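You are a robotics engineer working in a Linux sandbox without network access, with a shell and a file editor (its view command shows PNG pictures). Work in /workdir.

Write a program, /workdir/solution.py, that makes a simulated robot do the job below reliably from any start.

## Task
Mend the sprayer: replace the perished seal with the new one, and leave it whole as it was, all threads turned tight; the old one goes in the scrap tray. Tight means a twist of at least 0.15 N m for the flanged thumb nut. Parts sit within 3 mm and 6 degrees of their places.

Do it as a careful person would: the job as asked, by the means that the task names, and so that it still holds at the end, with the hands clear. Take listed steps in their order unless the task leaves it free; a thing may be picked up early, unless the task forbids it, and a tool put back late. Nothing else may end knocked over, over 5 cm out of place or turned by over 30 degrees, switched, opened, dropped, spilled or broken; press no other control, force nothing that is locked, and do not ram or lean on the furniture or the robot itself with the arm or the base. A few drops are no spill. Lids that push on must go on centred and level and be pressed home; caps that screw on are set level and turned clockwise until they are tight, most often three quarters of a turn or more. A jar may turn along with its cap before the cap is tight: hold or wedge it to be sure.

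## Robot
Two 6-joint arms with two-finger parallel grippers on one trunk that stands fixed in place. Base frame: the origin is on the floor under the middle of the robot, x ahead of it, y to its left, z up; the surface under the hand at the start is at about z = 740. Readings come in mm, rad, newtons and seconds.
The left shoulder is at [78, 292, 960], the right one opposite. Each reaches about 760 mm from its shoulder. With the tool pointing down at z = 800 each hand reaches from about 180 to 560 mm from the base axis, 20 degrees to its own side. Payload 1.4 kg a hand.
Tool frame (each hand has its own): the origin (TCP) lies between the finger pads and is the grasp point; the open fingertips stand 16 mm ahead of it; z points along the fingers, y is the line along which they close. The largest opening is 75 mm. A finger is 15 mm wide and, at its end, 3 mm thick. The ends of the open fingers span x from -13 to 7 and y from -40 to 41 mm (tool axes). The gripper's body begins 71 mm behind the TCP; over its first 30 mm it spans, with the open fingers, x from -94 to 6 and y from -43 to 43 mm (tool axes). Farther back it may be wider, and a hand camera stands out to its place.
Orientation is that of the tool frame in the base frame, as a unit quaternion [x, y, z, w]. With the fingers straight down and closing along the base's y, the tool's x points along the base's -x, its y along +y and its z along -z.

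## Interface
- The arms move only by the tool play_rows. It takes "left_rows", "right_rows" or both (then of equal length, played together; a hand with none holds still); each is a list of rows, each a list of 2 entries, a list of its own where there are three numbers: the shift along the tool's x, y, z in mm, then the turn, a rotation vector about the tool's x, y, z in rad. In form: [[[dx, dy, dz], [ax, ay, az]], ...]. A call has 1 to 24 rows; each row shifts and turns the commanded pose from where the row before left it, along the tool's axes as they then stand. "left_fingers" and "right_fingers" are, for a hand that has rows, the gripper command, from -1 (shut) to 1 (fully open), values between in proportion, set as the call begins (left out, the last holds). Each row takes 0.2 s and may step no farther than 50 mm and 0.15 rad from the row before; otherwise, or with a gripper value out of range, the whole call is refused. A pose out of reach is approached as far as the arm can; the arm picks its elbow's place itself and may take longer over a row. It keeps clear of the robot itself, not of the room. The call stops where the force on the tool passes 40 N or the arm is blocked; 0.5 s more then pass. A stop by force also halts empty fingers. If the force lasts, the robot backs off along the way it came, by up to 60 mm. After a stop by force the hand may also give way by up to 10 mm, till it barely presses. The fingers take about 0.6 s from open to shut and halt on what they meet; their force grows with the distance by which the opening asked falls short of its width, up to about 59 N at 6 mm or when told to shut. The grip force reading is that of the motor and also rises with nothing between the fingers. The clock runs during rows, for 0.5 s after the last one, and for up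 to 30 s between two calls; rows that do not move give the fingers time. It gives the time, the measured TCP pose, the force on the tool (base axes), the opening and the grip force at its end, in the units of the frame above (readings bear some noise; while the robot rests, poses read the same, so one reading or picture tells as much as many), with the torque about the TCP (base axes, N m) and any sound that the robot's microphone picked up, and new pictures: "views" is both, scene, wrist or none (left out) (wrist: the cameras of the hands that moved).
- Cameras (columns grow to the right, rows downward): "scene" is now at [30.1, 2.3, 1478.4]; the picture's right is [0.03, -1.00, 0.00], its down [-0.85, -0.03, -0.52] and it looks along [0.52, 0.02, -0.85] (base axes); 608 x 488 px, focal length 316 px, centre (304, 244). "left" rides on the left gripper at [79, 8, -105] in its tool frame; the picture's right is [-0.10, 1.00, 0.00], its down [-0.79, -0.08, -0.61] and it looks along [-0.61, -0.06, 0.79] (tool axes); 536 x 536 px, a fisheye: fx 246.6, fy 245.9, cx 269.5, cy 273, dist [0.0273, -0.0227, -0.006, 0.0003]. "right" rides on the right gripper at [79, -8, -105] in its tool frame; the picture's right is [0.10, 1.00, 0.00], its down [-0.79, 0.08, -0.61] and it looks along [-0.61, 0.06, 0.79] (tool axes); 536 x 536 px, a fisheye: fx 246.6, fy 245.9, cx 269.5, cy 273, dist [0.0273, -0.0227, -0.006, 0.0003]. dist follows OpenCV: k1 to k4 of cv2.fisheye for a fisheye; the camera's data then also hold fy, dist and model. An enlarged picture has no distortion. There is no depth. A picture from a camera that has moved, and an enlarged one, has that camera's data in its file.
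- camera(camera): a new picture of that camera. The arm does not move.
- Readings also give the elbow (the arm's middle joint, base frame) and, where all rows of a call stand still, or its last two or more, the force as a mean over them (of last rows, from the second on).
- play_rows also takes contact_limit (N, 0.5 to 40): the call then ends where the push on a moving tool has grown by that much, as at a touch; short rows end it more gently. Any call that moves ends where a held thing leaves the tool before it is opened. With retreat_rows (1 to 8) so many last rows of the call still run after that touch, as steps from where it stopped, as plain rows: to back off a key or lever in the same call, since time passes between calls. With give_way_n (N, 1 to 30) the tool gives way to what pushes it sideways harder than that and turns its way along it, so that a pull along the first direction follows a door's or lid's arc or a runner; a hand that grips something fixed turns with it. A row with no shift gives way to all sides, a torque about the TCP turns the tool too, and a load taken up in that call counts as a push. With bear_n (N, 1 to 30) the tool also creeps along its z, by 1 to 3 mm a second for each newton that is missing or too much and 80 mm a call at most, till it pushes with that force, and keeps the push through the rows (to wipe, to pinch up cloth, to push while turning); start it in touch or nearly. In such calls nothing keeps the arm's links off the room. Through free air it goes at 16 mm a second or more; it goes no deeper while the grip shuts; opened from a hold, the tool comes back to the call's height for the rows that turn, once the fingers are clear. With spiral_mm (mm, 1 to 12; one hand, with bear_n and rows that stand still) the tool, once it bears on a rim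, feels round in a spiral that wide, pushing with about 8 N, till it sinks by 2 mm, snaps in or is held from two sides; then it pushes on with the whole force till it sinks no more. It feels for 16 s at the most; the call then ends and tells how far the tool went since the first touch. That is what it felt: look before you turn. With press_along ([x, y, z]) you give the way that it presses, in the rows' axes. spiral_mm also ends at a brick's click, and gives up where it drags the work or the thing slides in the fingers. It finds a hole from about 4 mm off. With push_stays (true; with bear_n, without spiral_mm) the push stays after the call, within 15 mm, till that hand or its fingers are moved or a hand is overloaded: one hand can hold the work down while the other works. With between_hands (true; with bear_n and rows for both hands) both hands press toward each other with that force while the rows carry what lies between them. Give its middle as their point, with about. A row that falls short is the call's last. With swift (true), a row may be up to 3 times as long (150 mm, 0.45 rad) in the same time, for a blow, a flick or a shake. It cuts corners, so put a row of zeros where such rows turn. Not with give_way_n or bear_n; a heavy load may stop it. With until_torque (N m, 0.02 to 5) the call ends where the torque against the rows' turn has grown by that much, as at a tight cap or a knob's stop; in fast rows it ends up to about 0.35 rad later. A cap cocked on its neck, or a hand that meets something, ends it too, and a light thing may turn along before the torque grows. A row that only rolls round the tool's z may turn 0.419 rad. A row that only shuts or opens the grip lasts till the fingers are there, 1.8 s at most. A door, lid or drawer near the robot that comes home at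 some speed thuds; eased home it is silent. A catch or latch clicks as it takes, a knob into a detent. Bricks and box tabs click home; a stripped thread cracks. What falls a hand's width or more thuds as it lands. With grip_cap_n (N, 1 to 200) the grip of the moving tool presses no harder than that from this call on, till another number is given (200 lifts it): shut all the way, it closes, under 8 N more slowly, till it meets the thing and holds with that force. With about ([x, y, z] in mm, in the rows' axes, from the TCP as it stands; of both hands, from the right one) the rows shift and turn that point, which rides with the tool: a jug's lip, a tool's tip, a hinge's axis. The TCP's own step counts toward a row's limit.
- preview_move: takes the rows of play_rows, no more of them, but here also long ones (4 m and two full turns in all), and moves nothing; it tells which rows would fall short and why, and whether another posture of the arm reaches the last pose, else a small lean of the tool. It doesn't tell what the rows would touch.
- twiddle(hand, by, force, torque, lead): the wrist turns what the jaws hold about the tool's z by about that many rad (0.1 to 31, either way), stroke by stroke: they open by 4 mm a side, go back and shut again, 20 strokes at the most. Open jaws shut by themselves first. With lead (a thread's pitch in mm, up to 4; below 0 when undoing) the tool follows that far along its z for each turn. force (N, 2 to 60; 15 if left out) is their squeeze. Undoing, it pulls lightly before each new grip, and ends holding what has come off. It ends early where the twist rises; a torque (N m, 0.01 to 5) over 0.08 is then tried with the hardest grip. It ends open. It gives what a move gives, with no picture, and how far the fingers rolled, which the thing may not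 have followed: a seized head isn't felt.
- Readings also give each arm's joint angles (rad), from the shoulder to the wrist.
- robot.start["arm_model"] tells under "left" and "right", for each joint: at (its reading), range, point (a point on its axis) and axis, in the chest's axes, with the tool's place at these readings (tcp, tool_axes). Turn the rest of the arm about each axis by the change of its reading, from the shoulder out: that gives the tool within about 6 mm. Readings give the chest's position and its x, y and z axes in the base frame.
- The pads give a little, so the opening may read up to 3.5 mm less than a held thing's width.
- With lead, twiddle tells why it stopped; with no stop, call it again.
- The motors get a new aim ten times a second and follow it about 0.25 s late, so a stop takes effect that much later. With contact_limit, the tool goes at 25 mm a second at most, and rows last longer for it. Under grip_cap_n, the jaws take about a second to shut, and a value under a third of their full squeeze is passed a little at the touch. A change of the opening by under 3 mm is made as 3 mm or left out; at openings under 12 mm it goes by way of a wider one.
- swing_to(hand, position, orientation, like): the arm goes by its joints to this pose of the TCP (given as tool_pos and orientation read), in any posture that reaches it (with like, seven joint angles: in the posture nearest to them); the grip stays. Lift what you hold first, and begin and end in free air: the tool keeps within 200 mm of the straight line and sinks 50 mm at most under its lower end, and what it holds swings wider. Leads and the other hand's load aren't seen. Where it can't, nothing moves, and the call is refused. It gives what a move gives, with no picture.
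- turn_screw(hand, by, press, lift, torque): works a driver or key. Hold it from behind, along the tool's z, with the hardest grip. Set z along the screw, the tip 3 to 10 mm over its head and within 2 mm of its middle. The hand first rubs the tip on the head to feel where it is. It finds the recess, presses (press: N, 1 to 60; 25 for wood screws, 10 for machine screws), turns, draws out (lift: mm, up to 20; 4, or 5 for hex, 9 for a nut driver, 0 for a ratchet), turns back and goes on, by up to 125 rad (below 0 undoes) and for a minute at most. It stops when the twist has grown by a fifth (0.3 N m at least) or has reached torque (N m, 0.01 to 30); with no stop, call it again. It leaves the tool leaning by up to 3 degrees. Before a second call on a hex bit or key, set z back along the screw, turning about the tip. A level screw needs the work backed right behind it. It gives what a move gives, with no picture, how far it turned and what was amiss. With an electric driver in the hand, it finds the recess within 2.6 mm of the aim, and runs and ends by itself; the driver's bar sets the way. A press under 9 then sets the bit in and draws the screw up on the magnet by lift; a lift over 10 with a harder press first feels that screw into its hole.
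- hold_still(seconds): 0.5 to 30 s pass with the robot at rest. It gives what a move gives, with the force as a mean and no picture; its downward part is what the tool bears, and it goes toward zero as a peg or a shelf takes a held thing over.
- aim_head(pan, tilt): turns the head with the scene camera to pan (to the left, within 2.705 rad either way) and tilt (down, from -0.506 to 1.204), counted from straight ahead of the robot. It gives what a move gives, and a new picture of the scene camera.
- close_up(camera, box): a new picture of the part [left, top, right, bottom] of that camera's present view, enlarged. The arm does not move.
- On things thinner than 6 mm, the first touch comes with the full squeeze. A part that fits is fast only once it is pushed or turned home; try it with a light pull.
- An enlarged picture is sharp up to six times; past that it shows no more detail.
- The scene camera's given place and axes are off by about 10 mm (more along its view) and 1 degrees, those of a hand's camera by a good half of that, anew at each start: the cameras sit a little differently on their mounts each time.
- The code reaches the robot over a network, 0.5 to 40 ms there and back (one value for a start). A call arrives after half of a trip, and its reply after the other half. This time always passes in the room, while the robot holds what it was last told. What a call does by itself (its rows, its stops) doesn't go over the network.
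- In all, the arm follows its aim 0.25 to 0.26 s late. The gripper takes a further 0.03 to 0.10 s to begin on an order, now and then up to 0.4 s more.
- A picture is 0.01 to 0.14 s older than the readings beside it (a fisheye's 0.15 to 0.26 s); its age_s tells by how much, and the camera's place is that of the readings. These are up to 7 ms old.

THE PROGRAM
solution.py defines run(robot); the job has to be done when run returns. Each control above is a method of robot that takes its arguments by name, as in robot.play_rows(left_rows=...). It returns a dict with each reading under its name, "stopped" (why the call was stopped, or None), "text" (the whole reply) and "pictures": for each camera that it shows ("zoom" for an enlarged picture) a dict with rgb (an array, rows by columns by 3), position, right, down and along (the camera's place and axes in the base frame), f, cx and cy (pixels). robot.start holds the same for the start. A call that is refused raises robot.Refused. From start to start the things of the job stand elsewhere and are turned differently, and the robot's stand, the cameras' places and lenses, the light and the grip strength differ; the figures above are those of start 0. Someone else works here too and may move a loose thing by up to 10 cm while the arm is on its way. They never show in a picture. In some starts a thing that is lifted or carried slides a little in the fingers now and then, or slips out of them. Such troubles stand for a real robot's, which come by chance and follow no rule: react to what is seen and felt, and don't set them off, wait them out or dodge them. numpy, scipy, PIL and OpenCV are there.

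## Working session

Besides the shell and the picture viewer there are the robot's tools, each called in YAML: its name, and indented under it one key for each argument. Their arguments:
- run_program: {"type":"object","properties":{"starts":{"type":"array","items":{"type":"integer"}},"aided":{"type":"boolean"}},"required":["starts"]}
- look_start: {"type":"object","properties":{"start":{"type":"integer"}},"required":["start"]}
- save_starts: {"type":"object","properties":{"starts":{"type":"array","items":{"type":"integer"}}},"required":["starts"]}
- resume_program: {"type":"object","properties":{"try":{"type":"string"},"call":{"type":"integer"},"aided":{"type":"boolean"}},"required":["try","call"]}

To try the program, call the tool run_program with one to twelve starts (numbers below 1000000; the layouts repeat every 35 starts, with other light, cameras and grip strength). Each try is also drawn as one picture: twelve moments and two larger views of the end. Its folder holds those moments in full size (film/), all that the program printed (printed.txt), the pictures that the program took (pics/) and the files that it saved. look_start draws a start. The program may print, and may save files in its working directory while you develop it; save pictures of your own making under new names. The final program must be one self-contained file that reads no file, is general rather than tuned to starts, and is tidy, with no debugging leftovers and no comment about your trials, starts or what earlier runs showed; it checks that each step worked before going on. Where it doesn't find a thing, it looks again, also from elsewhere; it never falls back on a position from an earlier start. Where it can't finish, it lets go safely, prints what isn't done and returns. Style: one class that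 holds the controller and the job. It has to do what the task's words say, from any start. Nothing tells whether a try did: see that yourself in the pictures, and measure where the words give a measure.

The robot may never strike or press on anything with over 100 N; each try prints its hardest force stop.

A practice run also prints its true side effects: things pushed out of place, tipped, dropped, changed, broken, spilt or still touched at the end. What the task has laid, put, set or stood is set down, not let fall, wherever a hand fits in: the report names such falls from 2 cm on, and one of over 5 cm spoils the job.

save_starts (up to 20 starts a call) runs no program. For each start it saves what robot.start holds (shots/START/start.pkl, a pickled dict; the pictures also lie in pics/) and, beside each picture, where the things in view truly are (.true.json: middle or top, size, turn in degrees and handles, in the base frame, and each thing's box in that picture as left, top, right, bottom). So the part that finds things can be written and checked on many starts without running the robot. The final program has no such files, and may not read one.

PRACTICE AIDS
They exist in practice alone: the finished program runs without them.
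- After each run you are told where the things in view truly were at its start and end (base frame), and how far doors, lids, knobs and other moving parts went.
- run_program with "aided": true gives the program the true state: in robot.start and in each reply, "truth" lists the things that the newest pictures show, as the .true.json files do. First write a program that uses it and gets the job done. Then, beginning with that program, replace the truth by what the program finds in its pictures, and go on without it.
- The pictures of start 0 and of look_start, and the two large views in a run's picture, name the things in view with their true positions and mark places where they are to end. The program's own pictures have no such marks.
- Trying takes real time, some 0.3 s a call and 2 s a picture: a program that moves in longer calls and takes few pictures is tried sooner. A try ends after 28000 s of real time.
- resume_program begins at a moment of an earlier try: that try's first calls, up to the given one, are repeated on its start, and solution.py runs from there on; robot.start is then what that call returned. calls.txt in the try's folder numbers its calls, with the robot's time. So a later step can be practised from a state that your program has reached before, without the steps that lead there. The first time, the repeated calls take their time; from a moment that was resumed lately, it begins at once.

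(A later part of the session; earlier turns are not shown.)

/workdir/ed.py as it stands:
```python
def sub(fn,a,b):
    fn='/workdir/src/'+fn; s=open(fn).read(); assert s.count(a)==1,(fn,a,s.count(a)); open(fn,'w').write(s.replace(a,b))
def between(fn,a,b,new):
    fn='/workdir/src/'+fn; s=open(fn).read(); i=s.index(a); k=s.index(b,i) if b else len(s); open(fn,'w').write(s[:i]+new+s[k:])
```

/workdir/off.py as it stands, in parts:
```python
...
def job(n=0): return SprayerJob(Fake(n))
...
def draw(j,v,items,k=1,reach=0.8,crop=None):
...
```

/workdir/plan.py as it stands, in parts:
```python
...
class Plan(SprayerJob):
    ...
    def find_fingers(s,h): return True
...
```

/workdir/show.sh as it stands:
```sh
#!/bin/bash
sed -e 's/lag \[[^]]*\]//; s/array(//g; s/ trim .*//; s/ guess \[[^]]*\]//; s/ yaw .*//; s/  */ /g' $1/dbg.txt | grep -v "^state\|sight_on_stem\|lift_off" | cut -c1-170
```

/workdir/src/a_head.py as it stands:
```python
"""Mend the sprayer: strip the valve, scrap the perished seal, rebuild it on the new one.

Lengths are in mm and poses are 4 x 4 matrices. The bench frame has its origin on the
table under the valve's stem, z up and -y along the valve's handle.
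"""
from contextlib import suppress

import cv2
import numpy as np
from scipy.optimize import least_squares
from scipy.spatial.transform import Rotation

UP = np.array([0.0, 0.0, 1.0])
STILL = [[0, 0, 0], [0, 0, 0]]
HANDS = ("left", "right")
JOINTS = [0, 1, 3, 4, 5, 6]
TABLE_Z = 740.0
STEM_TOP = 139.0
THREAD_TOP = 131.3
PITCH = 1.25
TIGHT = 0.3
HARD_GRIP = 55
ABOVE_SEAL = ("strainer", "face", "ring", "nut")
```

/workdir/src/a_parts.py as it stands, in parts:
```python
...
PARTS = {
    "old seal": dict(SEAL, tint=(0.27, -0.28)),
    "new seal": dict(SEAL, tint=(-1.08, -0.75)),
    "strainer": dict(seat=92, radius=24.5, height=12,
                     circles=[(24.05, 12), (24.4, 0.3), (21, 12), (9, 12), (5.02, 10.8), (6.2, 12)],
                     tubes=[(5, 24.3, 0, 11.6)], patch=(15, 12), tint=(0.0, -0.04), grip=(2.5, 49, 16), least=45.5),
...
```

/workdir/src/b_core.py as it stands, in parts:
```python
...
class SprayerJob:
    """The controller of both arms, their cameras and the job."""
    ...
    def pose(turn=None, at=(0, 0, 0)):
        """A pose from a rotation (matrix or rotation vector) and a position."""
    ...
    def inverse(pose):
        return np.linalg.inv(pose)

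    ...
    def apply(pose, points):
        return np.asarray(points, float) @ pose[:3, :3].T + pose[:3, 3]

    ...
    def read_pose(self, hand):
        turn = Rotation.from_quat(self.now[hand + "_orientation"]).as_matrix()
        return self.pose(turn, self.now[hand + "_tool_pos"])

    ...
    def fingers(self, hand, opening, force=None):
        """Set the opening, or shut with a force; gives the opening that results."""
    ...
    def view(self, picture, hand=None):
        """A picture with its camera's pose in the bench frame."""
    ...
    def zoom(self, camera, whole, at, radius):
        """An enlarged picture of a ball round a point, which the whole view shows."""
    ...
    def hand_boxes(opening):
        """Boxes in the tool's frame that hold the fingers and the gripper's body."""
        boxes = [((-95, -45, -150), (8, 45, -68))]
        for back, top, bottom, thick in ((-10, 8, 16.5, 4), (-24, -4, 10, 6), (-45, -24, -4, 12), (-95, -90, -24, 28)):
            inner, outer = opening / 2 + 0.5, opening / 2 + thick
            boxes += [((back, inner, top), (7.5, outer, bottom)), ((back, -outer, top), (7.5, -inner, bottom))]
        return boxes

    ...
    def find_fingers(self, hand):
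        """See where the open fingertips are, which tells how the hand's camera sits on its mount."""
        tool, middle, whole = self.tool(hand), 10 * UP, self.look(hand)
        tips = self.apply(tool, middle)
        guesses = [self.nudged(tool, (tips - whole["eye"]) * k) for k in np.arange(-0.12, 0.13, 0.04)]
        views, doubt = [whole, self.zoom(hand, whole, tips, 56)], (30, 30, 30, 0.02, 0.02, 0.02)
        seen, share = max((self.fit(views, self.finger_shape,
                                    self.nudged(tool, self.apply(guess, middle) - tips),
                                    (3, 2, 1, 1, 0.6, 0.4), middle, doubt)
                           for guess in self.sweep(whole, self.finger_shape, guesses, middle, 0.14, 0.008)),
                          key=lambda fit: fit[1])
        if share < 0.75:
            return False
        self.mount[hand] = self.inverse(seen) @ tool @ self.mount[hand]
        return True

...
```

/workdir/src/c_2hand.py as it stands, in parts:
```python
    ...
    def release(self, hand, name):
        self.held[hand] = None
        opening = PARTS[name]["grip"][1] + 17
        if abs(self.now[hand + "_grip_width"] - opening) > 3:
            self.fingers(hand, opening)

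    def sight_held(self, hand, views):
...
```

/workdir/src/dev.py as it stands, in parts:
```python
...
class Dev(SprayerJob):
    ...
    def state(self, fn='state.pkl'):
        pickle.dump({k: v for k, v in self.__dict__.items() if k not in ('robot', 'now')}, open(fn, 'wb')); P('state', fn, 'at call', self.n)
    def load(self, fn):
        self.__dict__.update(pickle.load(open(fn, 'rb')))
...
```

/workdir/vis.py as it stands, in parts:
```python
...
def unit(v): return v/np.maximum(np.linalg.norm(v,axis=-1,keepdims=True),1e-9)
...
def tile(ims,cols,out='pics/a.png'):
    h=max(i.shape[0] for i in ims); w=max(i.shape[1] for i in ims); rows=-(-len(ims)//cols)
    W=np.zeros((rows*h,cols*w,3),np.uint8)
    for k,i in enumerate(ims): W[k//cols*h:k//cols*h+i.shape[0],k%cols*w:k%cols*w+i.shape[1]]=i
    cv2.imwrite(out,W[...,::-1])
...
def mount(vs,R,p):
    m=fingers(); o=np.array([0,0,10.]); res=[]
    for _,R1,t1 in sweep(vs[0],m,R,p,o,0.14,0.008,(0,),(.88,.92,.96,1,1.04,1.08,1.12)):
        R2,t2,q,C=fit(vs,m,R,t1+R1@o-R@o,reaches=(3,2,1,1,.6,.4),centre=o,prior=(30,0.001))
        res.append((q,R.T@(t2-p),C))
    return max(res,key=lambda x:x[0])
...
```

```bash
cd /workdir && cat off.py; ls runs/024_start16 runs/024_start16/k runs/024_start16/pics; for s in 0 2 5 6 8 13 17 18 26 28 29; do echo == $s; grep -A4 "unscrew.pkl" runs/024_start$s/dbg.txt | cut -c1-150; done
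```

```text
import glob,pickle,json,numpy as np,cv2,sys
from PIL import Image
src=''.join(open('/workdir/'+f).read() for f in ['src/a_head.py','src/a_parts.py','src/b_core.py']+sorted(glob.glob('src/c_*.py',root_dir='/workdir'))+['src/dev.py'])
_n=__name__; __name__='offline'; exec(compile(src,'sol','exec')); __name__=_n
from vis import tile
class Fake:
    def __init__(s,n): s.start=pickle.load(open(f'/workdir/shots/{n}/start.pkl','rb'))
def job(n=0): return SprayerJob(Fake(n))
def kept(fn):
    d=pickle.load(open(fn,'rb'))
    for k,v in d.items():
        for x in (v if isinstance(v,list) else [v]):
            if isinstance(x,dict) and 'image' in x: x['image']=x['image'].astype(np.float32); x.setdefault('solids',[])
    return d
def draw(j,v,items,k=1,reach=0.8,crop=None):
    im=cv2.resize(np.clip(v['image'],0,255).astype(np.uint8),None,fx=k,fy=k,interpolation=cv2.INTER_CUBIC)
    for shape,pose in items:
        m=j.match(v,shape,pose,reach)
        if m is None: continue
        for uv,o,tr,sp in zip(j.project(v,m[0]),m[2],m[3],m[4]):
            cv2.circle(im,(int(uv[0]*k),int(uv[1]*k)),1,(0,255,0) if abs(o)<2*sp and tr>.2 else (255,0,255),-1)
    return im if crop is None else im[crop[1]*k:crop[3]*k,crop[0]*k:crop[2]*k]
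runs/024_start16:
calls.txt
dbg.txt
film
film.png
k
pics
printed.txt
solution.py
st0018_remove.pkl
st0034_unscrew.pkl
state.pkl

runs/024_start16/k:
0024_obs.pkl
0027_obs.pkl
0030_obs.pkl
0034_obs.pkl
0037_obs.pkl
0040_obs.pkl

runs/024_start16/pics:
000_left.json
000_left.png
000_right.json
000_right.png
000_scene.json
000_scene.png
004_scene.json
004_scene.png
005_zoom.json
005_zoom.png
006_scene.json
006_scene.png
007_scene.json
007_scene.png
008_zoom.json
008_zoom.png
009_scene.json
009_scene.png
010_scene.json
010_scene.png
011_zoom.json
011_zoom.png
012_scene.json
012_scene.png
013_zoom.json
013_zoom.png
014_scene.json
014_scene.png
015_zoom.json
015_zoom.png
016_scene.json
016_scene.png
023_left.json
023_left.png
024_zoom.json
024_zoom.png
025_left.json
025_left.png
026_zoom.json
026_zoom.png
029_left.json
029_left.png
030_zoom.json
030_zoom.png
032_left.json
032_left.png
033_zoom.json
033_zoom.png
037_left.json
037_left.png
038_zoom.json
038_zoom.png
040_left.json
040_left.png
041_zoom.json
041_zoom.png
044_left.json
044_left.png
045_zoom.json
045_zoom.png
== 0
state st0029_unscrew.pkl at call 29
   [32] stand l True n13 q0.82 [ 0.15 -3.47 -0.78 -0.13 -0.12 -0.15] trim [ 0.38 -2.12 -0.76]
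   [36] stand l True n13 q0.85 [ 1.98  4.79 -0.18  0.11 -0.09  0.18] trim [ 1.91  2.13 -0.81]
[42 t60.0] fingers 0 55 l [  0.95   1.77 147.14] lag [ 2. -6.  6. -3. -2. -9.] F [1.2, -0.9, 2.2] T [0.09, 0.15, 0.03] w 27.0 59.1
[44 t66.0] swing z131.2 to 1.15 at 1.14 True l [ -0.26   0.97 147.43] lag [ -7.   1. -10.   7. -16.   9.] F [0.2, -0.2, -0.4] T [0.28, 0.47, -0.05] w 
== 2
state st0027_unscrew.pkl at call 27
   [30] stand l True n1 q0.83 [ 0.27 -1.68 -1.3   0.01  0.04 -0.15] trim [ 0.06 -1.4  -1.13]
   [33] stand l True n1 q0.79 [ 3.    2.83  0.65 -0.05 -0.11  0.16] trim [ 2.2   1.19 -0.5 ]
[39 t58.0] fingers 0 55 l [ -0.67   5.49 147.65] lag [ 0. -6. -6.  6. -5.  2.] F [1.5, 0.1, 0.6] T [-0.03, -0.1, -0.01] w 27.0 50.4
[40 t61.9] swing z131.6 to 0.60 at 0.61 True l [ -3.45  -1.67 147.31] lag [  7.  13. -18.  14.  10.   1.] F [-5.5, 4.2, -0.4] T [-0.44, -0.11, 0.0] w 
== 5
state st0030_unscrew.pkl at call 30
   [33] stand r True n1 q0.88 [ 0.05  0.59  0.06 -0.16 -0.06  0.08] trim [ 0.5   0.11 -0.36]
   [36] stand r True n1 q0.85 [ 0.01  0.62  0.18  0.06 -0.13  0.09] trim [ 0.27  0.41 -0.21]
[41 t49.2] fingers 0 55 r [ -1.73   1.87 149.39] lag [  1. -12.   8.  -7.   2.   1.] F [-1.2, -0.2, 0.4] T [-0.06, -0.01, -0.01] w 26.9 57.6
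[42 t54.7] swing z131.2 to 2.18 at 2.18 True r [  0.72  -1.97 149.32] lag [-3. 12. -3.  1. -1. -8.] F [-4.1, -2.7, 0.2] T [0.03, -0.13, -0.04] w 26.9 
== 6
state st0027_unscrew.pkl at call 27
   [30] stand l True n1 q0.86 [ 1.24 -1.18  0.09  0.04 -0.07 -0.03] trim [ 0.88 -0.69 -0.3 ]
   [33] stand l True n1 q0.81 [ 1.27  1.   -0.55 -0.09  0.03  0.1 ] trim [ 1.58  0.3  -0.76]
[39 t47.2] fingers 0 55 l [  1.1    1.7  149.69] lag [-0. -6.  1. -3.  0. -4.] F [0.2, 0.7, 0.4] T [-0.06, -0.08, 0.02] w 26.8 59.0
[40 t52.5] swing z131.4 to 1.06 at 1.05 True l [ -1.33  -2.72 149.73] lag [ 2. 15. -8.  7.  8. 14.] F [-0.8, 0.5, 0.8] T [0.12, 0.36, -0.04] w 26.8 59
== 8
state st0040_unscrew.pkl at call 40
   [43] stand r True n1 q0.86 [ 2.59 -0.93 -0.18  0.12  0.03 -0.16] trim [ 1.87 -0.97 -0.34]
   [46] stand r True n13 q0.87 [-3.12  3.66  0.17 -0.04  0.02  0.14] trim [-1.02  2.16 -0.18]
[50 t81.9] fingers 0 55 r [ -1.31   1.96 148.6 ] lag [-4. -3.  0. -4.  3.  1.] F [-0.3, 1.4, 0.4] T [-0.01, 0.05, 0.05] w 26.9 53.1
[51 t87.2] swing z131.4 to 2.13 at 2.13 True r [ -1.47   1.08 149.46] lag [ 0.  0. -3.  3.  7. -5.] F [-1.2, -0.4, 0.1] T [0.05, -0.24, -0.03] w 26.9 
== 13
state st0027_unscrew.pkl at call 27
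   [30] stand l True n1 q0.87 [-0.13 -0.2  -0.92 -0.07 -0.07 -0.14] trim [ 0.16 -0.34 -0.64]
   [33] stand l True n1 q0.84 [ 1.55  0.54  1.18 -0.   -0.16  0.16] trim [0.95 0.26 0.28]
[39 t49.9] fingers 0 55 l [  0.05   2.75 149.83] lag [ -1.  -4.  26. -18.  -4.   1.] F [-0.6, 1.3, -0.1] T [-0.04, -0.03, -0.02] w 26.6 50.0
[40 t54.8] swing z131.3 to 0.99 at 0.99 True l [ -1.39  -2.51 150.73] lag [  0.   5.  14. -15.   2.   9.] F [1.5, 0.5, 1.5] T [-0.02, 0.27, -0.04] w 2
== 17
state st0027_unscrew.pkl at call 27
   [30] stand l True n13 q0.83 [ 1.74 -3.26 -0.09  0.06 -0.38 -0.15] trim [ 1.24 -2.12 -0.3 ]
   [33] stand l True n13 q0.86 [ 1.72  4.31 -0.4   0.13  0.    0.17] trim [ 2.38  1.74 -0.64]
[39 t49.6] fingers 0 55 l [  0.91   1.63 147.61] lag [ 1.  5. -3.  8. -1.  1.] F [0.4, 0.3, 1.4] T [-0.06, -0.04, 0.07] w 26.9 50.0
[40 t54.9] swing z131.1 to 1.22 at 1.22 True l [  1.54   1.61 148.17] lag [ -4.   1.  -8.  11. -16.   3.] F [-0.2, -0.8, -1.4] T [0.31, 0.45, -0.08] w
== 18
state st0029_unscrew.pkl at call 29
   [32] stand l True n1 q0.82 [-0.24 -1.87 -0.6  -0.05 -0.07 -0.09] trim [-0.21 -1.4  -0.4 ]
   [35] stand l True n13 q0.84 [ 2.83  2.98  0.25  0.   -0.1   0.13] trim [ 1.99  1.34 -0.2 ]
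[41 t53.1] fingers 0 55 l [  0.89   0.94 147.08] lag [  2. -10.  -0.  -6.  -0.   6.] F [1.0, -0.4, 0.6] T [0.13, 0.24, -0.01] w 26.9 52.7
[42 t58.5] swing z131.1 to 0.93 at 0.93 True l [  0.44   1.18 147.36] lag [ -3.  -3. -12.   6. -12.   9.] F [-2.6, 2.4, 0.0] T [0.02, -0.14, -0.04] w 
== 26
state st0029_unscrew.pkl at call 29
   [32] stand l True n1 q0.82 [-1.14 -2.03 -0.92  0.08 -0.04 -0.22] trim [-0.62 -1.26 -0.48]
   [36] stand l True n13 q0.81 [ 1.67  2.28 -0.3   0.02  0.12  0.29] trim [ 0.92  0.65 -0.6 ]
[39 t55.1] fingers 0 55 l [  1.05   1.09 148.69] lag [-0.  2.  4. -7. -3. -0.] F [-0.5, 0.1, 0.9] T [-0.06, -0.07, 0.0] w 26.8 57.6
[40 t60.5] swing z131.3 to 1.11 at 1.10 True l [ -0.71   0.12 149.13] lag [ -7.   6. -10.   7.  -7.   6.] F [-1.1, 0.0, -1.0] T [0.28, 0.36, -0.08] w 
== 28
state st0028_unscrew.pkl at call 28
   [31] stand l True n13 q0.86 [ 1.   -2.93 -1.17  0.04 -0.22 -0.25] trim [ 0.66 -2.56 -0.96]
   [35] stand l True n13 q0.84 [ 2.17  4.5   0.08 -0.12 -0.01  0.29] trim [ 2.08  1.59 -0.72]
[39 t58.1] fingers 0 55 l [  0.74   1.5  148.06] lag [  2.   6. -10.   4.  -0.  -1.] F [-0.2, 1.3, -0.7] T [-0.05, -0.1, -0.01] w 26.9 50.2
[40 t63.5] swing z131.2 to 1.12 at 1.12 True l [  1.48   0.56 148.58] lag [ -3.   2.  -8.   9. -11.  11.] F [0.3, -0.2, 0.6] T [-0.09, -0.15, -0.02] w
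== 29
state st0030_unscrew.pkl at call 30
   [33] stand l True n1 q0.83 [ 0.85  1.47 -1.62 -0.01  0.13 -0.05] trim [ 0.51  0.82 -0.76]
   [36] stand l True n1 q0.88 [ 1.38 -0.59 -0.79  0.06 -0.06  0.09] trim [ 1.46  0.15 -1.27]
[42 t45.2] fingers 0 55 l [  0.04   4.18 146.31] lag [ -2. -18.   7.  -2.  -6.   3.] F [2.4, 0.4, 0.1] T [0.03, 0.13, 0.05] w 26.6 50.1
[43 t48.6] swing z131.2 to 0.43 at 0.42 True l [ -4.08  -3.27 146.59] lag [-0.  7. -6.  8.  5. 11.] F [2.3, -0.8, 0.1] T [0.24, 0.24, -0.01] w 26.5 50
```

View /workdir/runs/024_start16/film.png

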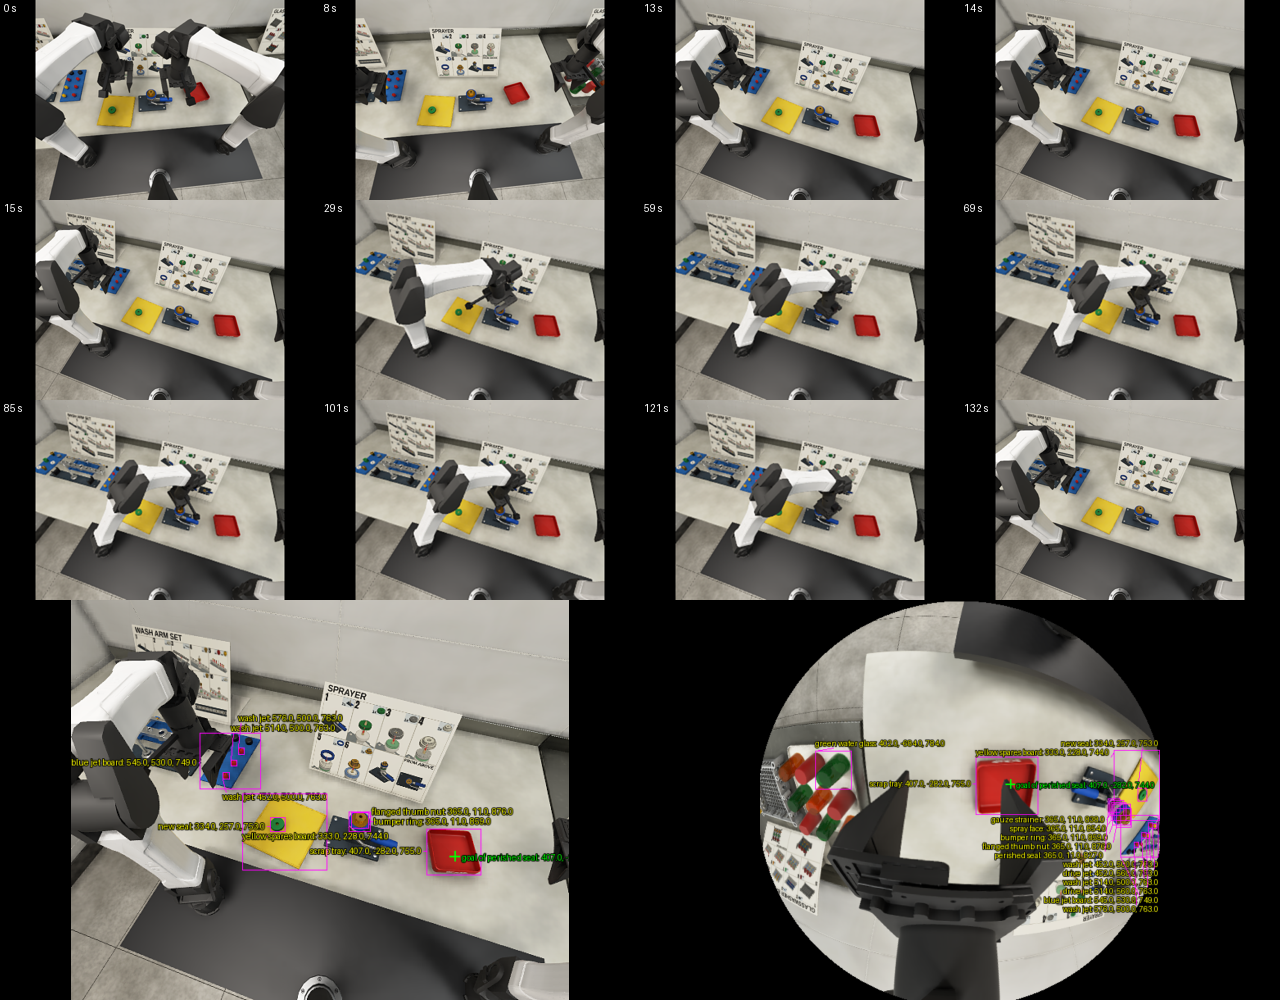

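```bash
cd /workdir && cat > t1.py <<'E'
from off import *
for s in (0,2,5,6,8,13,16,17,18,26,28,29):
    d=pickle.load(open(f'runs/024_start{s}/state.pkl','rb'))
    for h in HANDS:
        m=d['mount'][h]
        tip=SprayerJob.apply(np.linalg.inv(m),[0,0,10])-[0,0,10]
        sight=SprayerJob.unit(np.array([0,0,10])-np.array([79,8 if h=='left' else -8,-105]))
        print(s,h,'seen tip',tip,'depth %.1f'%(tip@sight),np.degrees(Rotation.from_matrix(m[:3,:3]).as_rotvec()),'off',np.degrees(d['offsets'][h]),len(d['sightings'][h]))
E
python3 t1.py; cat runs/024_start16/pics/023_left.json; cat runs/024_start16/pics/024_zoom.json; python3 -c "
from vis import tile
import inspect; print(inspect.getsource(tile))"
```

```text
0 left seen tip [1.34 1.86 2.56] depth 1.2 [-0.27 -0.09 -0.09] off [ 0.12 -0.28  0.26  0.82 -1.61  0.02] 8
0 right seen tip [-2.01 -2.07 -0.27] depth 0.8 [-0.2   0.03  0.15] off [-0.33  1.34 -1.98  4.16  1.05 -1.72] 3
2 left seen tip [-1.99 -2.89 -2.19] depth -0.5 [-0.5   0.11  0.29] off [-1.12 -0.16  0.46 -0.09 -1.67 -1.21] 6
2 right seen tip [-2.5  -4.18  7.21] depth 7.1 [ 0.26 -0.39  0.43] off [ 0.9   0.34 -1.16  2.17  1.73 -0.43] 3
5 left seen tip [6.31 3.87 6.27] depth 1.4 [-0.36  0.24  0.26] off [ 0.85  0.88 -0.94  0.58  1.29 -0.94] 5
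5 right seen tip [ 11.31  -7.9  -13.26] depth -17.8 [ 0.06 -0.1   0.03] off [-0.52  0.02  0.53  2.3   1.97  0.1 ] 6
6 left seen tip [-8.98  1.17  3.65] depth 8.0 [-0.16  0.34  0.32] off [ 0.57 -0.18  0.76  0.11  0.32 -2.57] 10
6 right seen tip [-8.59  4.82  9.78] depth 13.2 [-0.05  0.01 -0.18] off [ 0.31  0.61  0.92  3.57  1.12 -5.29] 4
8 left seen tip [ 2.26  1.86 -6.58] depth -6.8 [-0.25 -0.28 -0.44] off [-0.52  0.56 -1.04 -2.73 -0.6   4.01] 6
8 right seen tip [-3.68  2.58  6.51] depth 7.6 [ 0.05 -0.    0.41] off [ 1.37 -0.56  0.4  -1.99  0.9   1.68] 6
13 left seen tip [ 0.94  1.49 -3.95] depth -3.9 [ 0.02  0.12 -0.36] off [-0.47 -0.56  1.04  0.61 -1.67  0.79] 6
13 right seen tip [0. 0. 0.] depth 0.0 [0. 0. 0.] off [0. 0. 0. 0. 0. 0.] 0
16 left seen tip [-2.66 -5.23 -8.08] depth -4.9 [-0.43 -0.03  0.13] off [-0.32 -0.86  0.34  1.63  0.56 -0.39] 6
16 right seen tip [0. 0. 0.] depth 0.0 [0. 0. 0.] off [0. 0. 0. 0. 0. 0.] 0
17 left seen tip [ 4.8   1.49 -7.32] depth -8.8 [-0.44  0.3  -0.3 ] off [ 0.33 -0.48  0.22  0.26  0.81 -1.63] 7
17 right seen tip [0. 0. 0.] depth 0.0 [0. 0. 0.] off [0. 0. 0. 0. 0. 0.] 0
18 left seen tip [ 8.27  7.48 -2.15] depth -6.9 [-0.03 -0.43 -0.31] off [ 0.34 -0.17  0.13  0.52  0.04 -4.18] 6
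18 right seen tip [0.31 0.46 7.23] depth 5.8 [0.14 0.22 0.94] off [-0.12  0.15  0.37  1.86  1.43  2.36] 4
26 left seen tip [-2.62 -2.66  4.44] depth 5.3 [-0.28  0.06  0.1 ] off [ 1.86 -0.27  0.74  2.55  2.35 -0.57] 7
26 right seen tip [0. 0. 0.] depth 0.0 [0. 0. 0.] off [0. 0. 0. 0. 0. 0.] 0
28 left seen tip [-5.34  0.16  4.1 ] depth 6.4 [-0.06  0.53  0.13] off [ 0.17 -0.08 -0.48 -1.58  0.78  0.27] 6
28 right seen tip [-0.28 -1.45 -7.67] depth -6.2 [-0.17  0.06  0.1 ] off [-1.65  0.53  0.11  4.07  0.74 -2.25] 3
29 left seen tip [12.2  -2.85 -9.83] depth -14.8 [-0.41 -0.21 -0.23] off [ 0.45 -0.08 -0.06 -3.44  0.45 -1.36] 6
29 right seen tip [ 2.41 -2.5  -1.11] depth -2.4 [ 0.18 -0.36  0.13] off [ 0.55 -0.27 -0.51 -0.17  2.35  0.85] 3
{"position": [233.1, 155.3, 1075.9], "right": [0.7336, 0.6796, 0.0065], "down": [0.4889, -0.5343, 0.6895], "along": [0.4721, -0.5026, -0.7243], "f": 246.6, "cx": 269.5, "cy": 273.0, "fy": 245.9, "dist": [0.0273, -0.0227, -0.006, 0.0003], "model": "fisheye", "age_s": 0.238}{"position": [233.1, 155.3, 1075.9], "right": [0.7335, 0.6796, 0.0064], "down": [0.489, -0.5343, 0.6895], "along": [0.4721, -0.5026, -0.7243], "f": 584.4, "cx": 270.9, "cy": 308.2, "age_s": 0.211}def tile(ims,cols,out='pics/a.png'):
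    h=max(i.shape[0] for i in ims); w=max(i.shape[1] for i in ims); rows=-(-len(ims)//cols)
    W=np.zeros((rows*h,cols*w,3),np.uint8)
    for k,i in enumerate(ims): W[k//cols*h:k//cols*h+i.shape[0],k%cols*w:k%cols*w+i.shape[1]]=i
    cv2.imwrite(out,W[...,::-1])
```

View /workdir/runs/024_start16/pics/024_zoom.png

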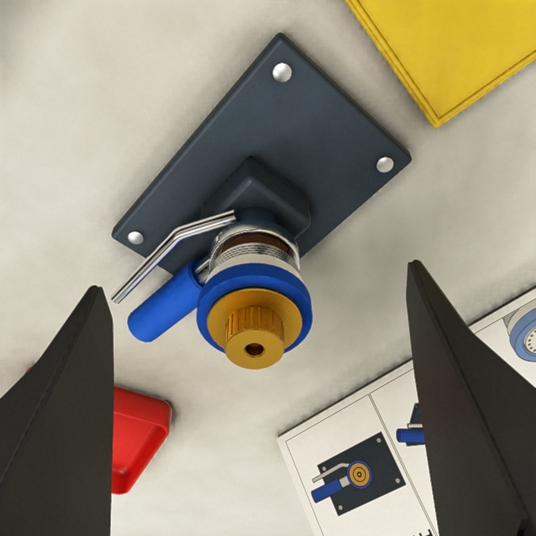

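```bash
cd /workdir && head -30 runs/024_start16/calls.txt | cut -c1-200; cat > t2.py <<'E'
from off import *
import os
def pic(fn):
    d=json.load(open(fn+'.json')); d['rgb']=np.array(Image.open(fn+'.png').convert('RGB')); return d
ims=[]
for s,a,b in ((16,'023_left','024_zoom'),):
    j=job(s); d=pickle.load(open(f'runs/024_start{s}/state.pkl','rb'))
    m=d['mount']['left']
    p0=j.now['pictures']['left']
    def campose(p):
        l,_,r=np.linalg.svd(np.array([p[k] for k in ('right','down','along')]).T); return j.pose(l@r,p['position'])
    on=j.inverse(j.read_pose('left'))@campose(p0)
    for fn in (a,b):
        p=pic(f'runs/024_start{s}/pics/'+fn); v=j.view(p); v['pose']=m@on; v['eye']=v['pose'][:3,3]
        ims.append(draw(j,v,[(j.finger_shape,np.eye(4))],k=2,reach=0.4))
tile(ims,2)
E
python3 t2.py
```

```text
1 4.2 s play_rows
2 8.1 s play_rows
3 8.2 s camera
4 8.4 s close_up
5 10.5 s aim_head
6 10.5 s camera
7 10.8 s close_up
8 12.9 s aim_head
9 12.9 s camera
10 13.2 s close_up
11 14.1 s camera
12 14.2 s close_up
13 14.3 s camera
14 14.4 s close_up
15 14.8 s camera
16 15.0 s preview_move
17 15.0 s preview_move
18 15.1 s preview_move
19 16.4 s play_rows
20 20.4 s play_rows
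21 20.4 s camera
22 20.4 s close_up
23 20.8 s camera
24 20.9 s close_up
25 29.1 s play_rows
26 29.1 s camera
27 29.1 s close_up
28 31.5 s play_rows
29 31.6 s camera
30 31.6 s close_up
```

View /workdir/pics/a.png

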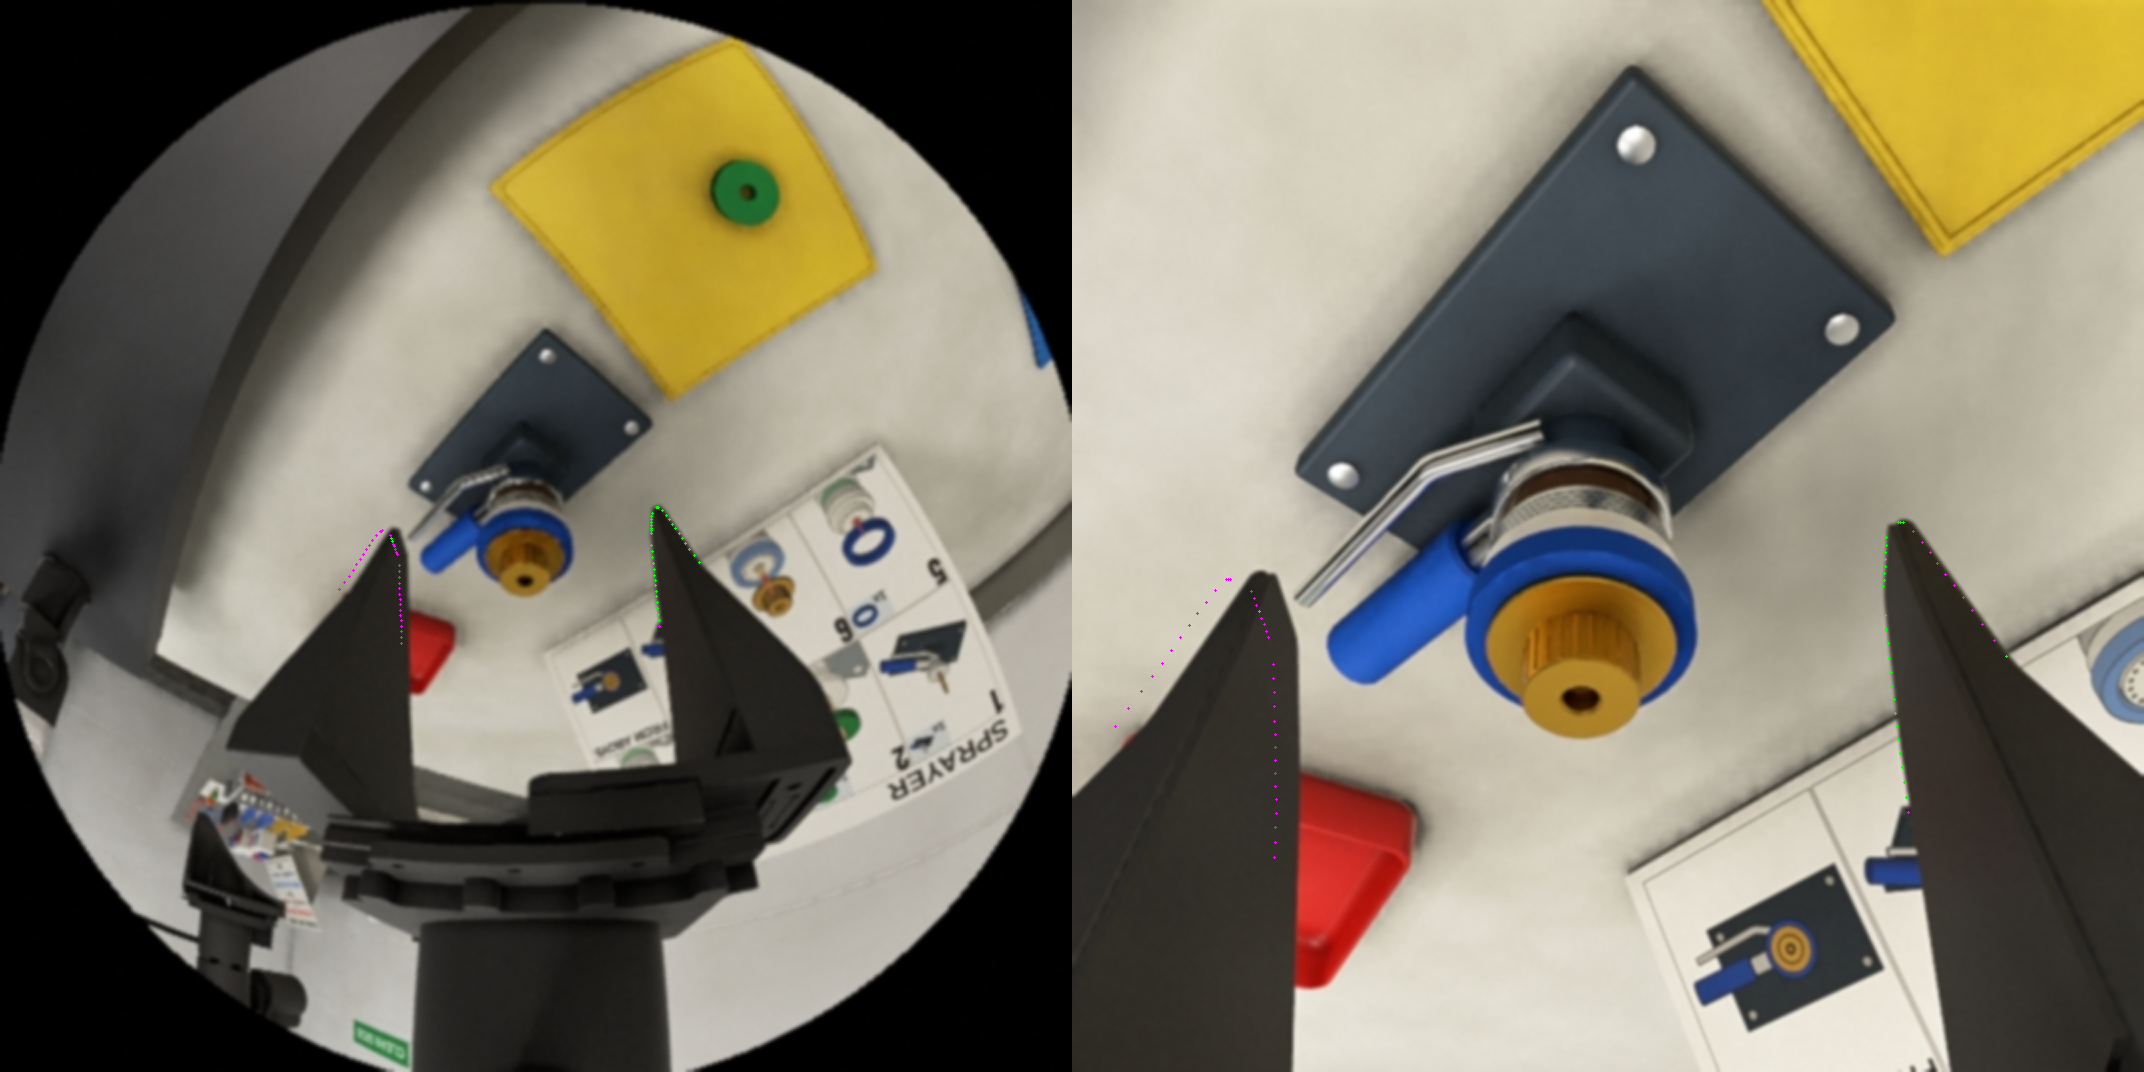

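```bash
cd /workdir && cat > t3.py <<'E'
from off import *
import os,re
def pic(fn):
    d=json.load(open(fn+'.json')); d['rgb']=np.array(Image.open(fn+'.png').convert('RGB')); return d
def campose(p):
    l,_,r=np.linalg.svd(np.array([p[k] for k in ('right','down','along')]).T); return SprayerJob.pose(l@r,p['position'])
ims=[]
for s in (16,0,2,5,6,8,13,17,18,26,28,29):
    R=f'runs/024_start{s}/'; d=pickle.load(open(R+'state.pkl','rb'))
    for h in HANDS:
        if not d['sightings'][h]: continue
        fs=sorted(glob.glob(R+f'pics/*_{h}.json'))[1]; n=int(os.path.basename(fs)[:3]); a=fs[:-5]; b=R+f'pics/{n+1:03d}_zoom'
        j=job(s); on=j.inverse(j.read_pose(h))@campose(j.now['pictures'][h])
        res=[]
        for solid in (1,0):
            vs=[]
            for fn in (a,b):
                v=j.view(pic(fn)); v['pose']=on; v['eye']=on[:3,3]
                if solid: v['solids']=[(j.inverse(on),(),j.hand_boxes(75))]
                vs.append(v)
            j.tool=lambda h:np.eye(4); j.look=lambda h:vs[0]; j.zoom=lambda *a:vs[1]; j.mount[h]=np.eye(4)
            sh=[]; f=SprayerJob.fit
            def g(*a,**k):
                r=f(j,*a,**k); sh.append(r[1]); return r
            j.fit=g
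            ok=j.find_fingers(h); res.append((ok,round(max(sh),2),j.apply(j.inverse(j.mount[h]),[0,0,10])-[0,0,10]))
        print(s,h,res[0],res[1],'diff',res[1][2]-res[0][2],np.degrees(Rotation.from_matrix(j.mount[h][:3,:3]).as_rotvec()))
E
python3 t3.py
```

```text
16 left (True, 0.99, array([-2.21, -5.15, -8.42])) (True, 0.99, array([-5.76, -3.94, -3.06])) diff [-3.55  1.21  5.36] [-0.85 -0.02 -0.36]
0 left (True, 0.97, array([1.57, 1.89, 2.74])) (True, 0.93, array([1.44, 1.53, 3.31])) diff [-0.13 -0.36  0.57] [-0.37  0.2   0.57]
0 right (True, 1.0, array([-1.89, -1.53,  0.28])) (True, 0.99, array([-0.88, -2.13, -1.18])) diff [ 1.01 -0.6  -1.46] [ 0.13 -0.08  0.12]
2 left (True, 1.0, array([-2.55, -3.1 , -1.8 ])) (True, 0.89, array([-3.44, -2.85, -0.97])) diff [-0.89  0.25  0.83] [-0.68  0.08  0.21]
2 right (True, 0.98, array([-1.74, -3.83,  6.64])) (True, 0.89, array([-1.85, -3.69,  7.54])) diff [-0.11  0.15  0.9 ] [ 0.5  -0.61  0.37]
5 left (True, 0.99, array([6.15, 4.03, 6.33])) (True, 1.0, array([6.34, 3.97, 6.1 ])) diff [ 0.19 -0.06 -0.23] [-0.2   0.02  0.57]
5 right (True, 0.97, array([ 11.44,  -8.01, -13.15])) (True, 0.95, array([ 11.51,  -8.06, -13.47])) diff [ 0.07 -0.05 -0.31] [-0.06 -0.05 -0.12]
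6 left (True, 1.0, array([-8.93,  0.95,  3.4 ])) (True, 0.99, array([-9.06,  1.01,  3.27])) diff [-0.13  0.07 -0.12] [-0.52 -0.16  0.26]
6 right (True, 0.84, array([-5.01,  5.63,  3.34])) (True, 0.91, array([-6.31,  5.2 ,  4.36])) diff [-1.29 -0.44  1.02] [ 0.72  0.14 -0.16]
8 left (True, 0.97, array([ 2.21,  1.4 , -6.93])) (True, 0.99, array([ 2.16,  1.25, -6.65])) diff [-0.04 -0.15  0.28] [-0.28 -0.21 -0.06]
8 right (True, 0.99, array([-3.71,  2.71,  6.93])) (True, 0.99, array([-3.58,  2.61,  6.87])) diff [ 0.12 -0.1  -0.06] [ 0.61 -0.26  0.92]
13 left (True, 0.84, array([ 0.98,  1.44, -4.08])) (True, 0.91, array([ 0.91,  1.31, -3.7 ])) diff [-0.07 -0.13  0.38] [-0.1   0.23 -0.12]
17 left (True, 0.99, array([ 4.54,  1.37, -7.45])) (True, 0.98, array([ 4.63,  1.27, -7.53])) diff [ 0.09 -0.1  -0.08] [-0.19  0.26  0.04]
18 left (True, 0.99, array([ 8.15,  7.58, -2.04])) (True, 0.96, array([ 8.2 ,  7.43, -2.37])) diff [ 0.04 -0.15 -0.33] [ 0.23 -0.23  0.16]
18 right (True, 1.0, array([0.55, 0.52, 7.06])) (True, 1.0, array([0.6 , 0.54, 7.01])) diff [ 0.05  0.02 -0.05] [0.09 0.01 0.84]
26 left (True, 0.98, array([-1.63, -2.94,  2.99])) (True, 0.96, array([-1.59, -2.84,  2.92])) diff [ 0.04  0.09 -0.07] [-0.49 -0.28 -0.37]
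28 left (True, 1.0, array([-5.16, -0.1 ,  3.89])) (True, 1.0, array([-5.22, -0.02,  3.82])) diff [-0.07  0.08 -0.08] [-0.41  0.07  0.07]
28 right (False, 0.53, array([0., 0., 0.])) (True, 0.97, array([-0.72, -1.25, -6.65])) diff [-0.72 -1.25 -6.65] [ 0.59 -0.16  0.3 ]
29 left (True, 1.0, array([12.22, -2.95, -9.8 ])) (True, 0.95, array([ 12.3 ,  -2.99, -10.2 ])) diff [ 0.08 -0.04 -0.4 ] [-0.6  -0.18 -0.29]
29 right (True, 0.97, array([ 2.18, -2.43, -1.29])) (True, 1.0, array([ 2.05, -2.23, -0.67])) diff [-0.13  0.2   0.62] [ 0.29 -0.25 -0.22]
```

```bash
cd /workdir && python3 - <<'E'
from ed import *
sub('b_core.py','''        views, doubt = [whole, self.zoom(hand, whole, tips, 56)], (30, 30, 30, 0.02, 0.02, 0.02)
''','''        views = [dict(view, solids=[]) for view in (whole, self.zoom(hand, whole, tips, 56))]
        doubt = (30, 30, 30, 0.02, 0.02, 0.02)
''')
sub('c_2hand.py','''        self.held[hand] = None
        opening = PARTS[name]["grip"][1] + 17
        if abs(self.now[hand + "_grip_width"] - opening) > 3:
            self.fingers(hand, opening)
''','''        """Open the fingers wide enough for a part, and wider than whatever they are shut on."""
        self.held[hand] = None
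        opening, width = PARTS[name]["grip"][1] + 17, self.now[hand + "_grip_width"]
        if self.now[hand + "_grasp_force"] > 5:
            opening = max(opening, width + 8)
        if abs(width - opening) > 3:
            self.fingers(hand, opening)
''')
E
./show.sh runs/024_start13 | grep -v "fingers 0 34\|swing" | tail -60; tail -30 runs/024_start13/calls.txt
```

```text
[2-4 t5.5] find_stand -> True
[6-6 t5.5] spot . new seal [60.0, 240.0, 4.0] . . -> [36.1, 268.7, 4.1]
[4-6 t5.5] search new seal [0.0, 0.0, 0.0] -> [36.1, 268.7, 4.1]
[8-8 t5.5] spot . tray [60.0, -240.0, 4.0] . . -> [49.8, -320.0, 0.0]
[6-8 t5.5] search tray [0.0, 0.0, 0.0] -> [49.8, -320.0, 0.0]
[0-11 t5.5] prepare -> None
[13-15 t12.2] find_fingers left -> True
 [17] stand l True n25 q0.85 [35.27 0.29 1.29 -1.25 1.39 -0.45]
 [20] stand l True n1 q0.84 [-2. 0.45 -0.74 -0.14 0.21 -0.12]
 [23] stand l True n1 q0.86 [-0.36 -0.46 0.1 -0.12 0.01 -0.05]
[11-23 t29.9] calibrate left -> None
choose left 0.27 [-1.81 0.99] -0.41 stem [550.06 105.97 740. ]
choose left 0.27 [-1.81 0.99] -0.41 stem [550.06 105.97 740. ]
 [27] fit nut q0.90 ([ -0.3 , 0.6 , 124.42]), [-0.78, 0.15])) true [0.0, 0.0, 124.0] tilt 0
 [27] stand l True n1 q0.85 [ 0.67 -0.66 -0.11 0.05 0.17 -0.06]
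 [30] stand l True n1 q0.87 [-0.13 -0.2 -0.92 -0.07 -0.07 -0.14]
 [33] stand l True n1 q0.84 [ 1.55 0.54 1.18 -0. -0.16 0.16]
[39 t49.9] fingers 0 55 l [ 0.05 2.75 149.83] F [-0.6, 1.3, -0.1] T [-0.04, -0.03, -0.02] w 26.6 50.0
[96-98 t198.3] comes_away -> False
[104-106 t215.7] comes_away -> False
[112-114 t232.5] comes_away -> False
[118-120 t247.8] comes_away -> False
[124-125 t262.4] comes_away -> True
Traceback (most recent call last):
 File "solution.py", line 1340, in mend
 self.persist(*steps[0][:2])
 ~~~~~~~~~~~~^^^^^^^^^^^^^^^
 File "solution.py", line 1312, in persist
 if step(name):
 ~~~~^^^^^^
 File "solution.py", line 1411, in g
 t=time.process_time(); n=self.n; r=f(self,*a,**k)
 ~^^^^^^^^^^^^^
 File "solution.py", line 1289, in remove
 self.take_off(name)
 ~~~~~~~~~~~~~^^^^^^
 File "solution.py", line 1151, in take_off
 return self.unscrew(pose[2, 3])
 ~~~~~~~~~~~~^^^^^^^^^^^^
 File "solution.py", line 1411, in g
 t=time.process_time(); n=self.n; r=f(self,*a,**k)
 ~^^^^^^^^^^^^^
 File "solution.py", line 1248, in unscrew
 File "solution.py", line 1411, in g
 t=time.process_time(); n=self.n; r=f(self,*a,**k)
 ~^^^^^^^^^^^^^
 File "solution.py", line 293, in move
 if self.follow(hand, path[1:], free):
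 ~~~~~~~~~~~^^^^^^^^^^^^^^^^^^^^^^
 File "solution.py", line 249, in follow
 raise Unfinished(f"a place is out of the {hand} arm's reach")
<run_path>.Unfinished: a place is out of the left arm's reach

[130-135 t278.6] lower left . . -> -3.7
[128-137 t281.9] set_down left [-110.0, 0.0, 0.0] -1.27 -> True
 [139] fit nut q0.93 ([-121.22, 0.34, -1.83]), [0.15, 0.1 ])) true [-122.0, 3.0, 0.0] tilt 0
wall 00:42:47 cpu 20.359402363
114 232.5 s play_rows
115 234.0 s play_rows
116 238.7 s play_rows
117 240.6 s play_rows
118 245.4 s play_rows
119 246.9 s play_rows
120 247.8 s play_rows
121 249.3 s play_rows
122 254.0 s play_rows
123 256.0 s play_rows
124 260.9 s play_rows
125 262.4 s play_rows
126 262.4 s camera
127 262.5 s preview_move
128 262.5 s preview_move
129 268.0 s play_rows
130 271.1 s play_rows
131 272.6 s play_rows
132 274.1 s play_rows
133 275.6 s play_rows
134 277.1 s play_rows
135 278.6 s play_rows
136 280.1 s play_rows
137 281.9 s play_rows
138 281.9 s camera
139 281.9 s close_up
140 283.2 s play_rows
141 288.6 s play_rows
142 289.5 s play_rows
143 290.2 s play_rows
```

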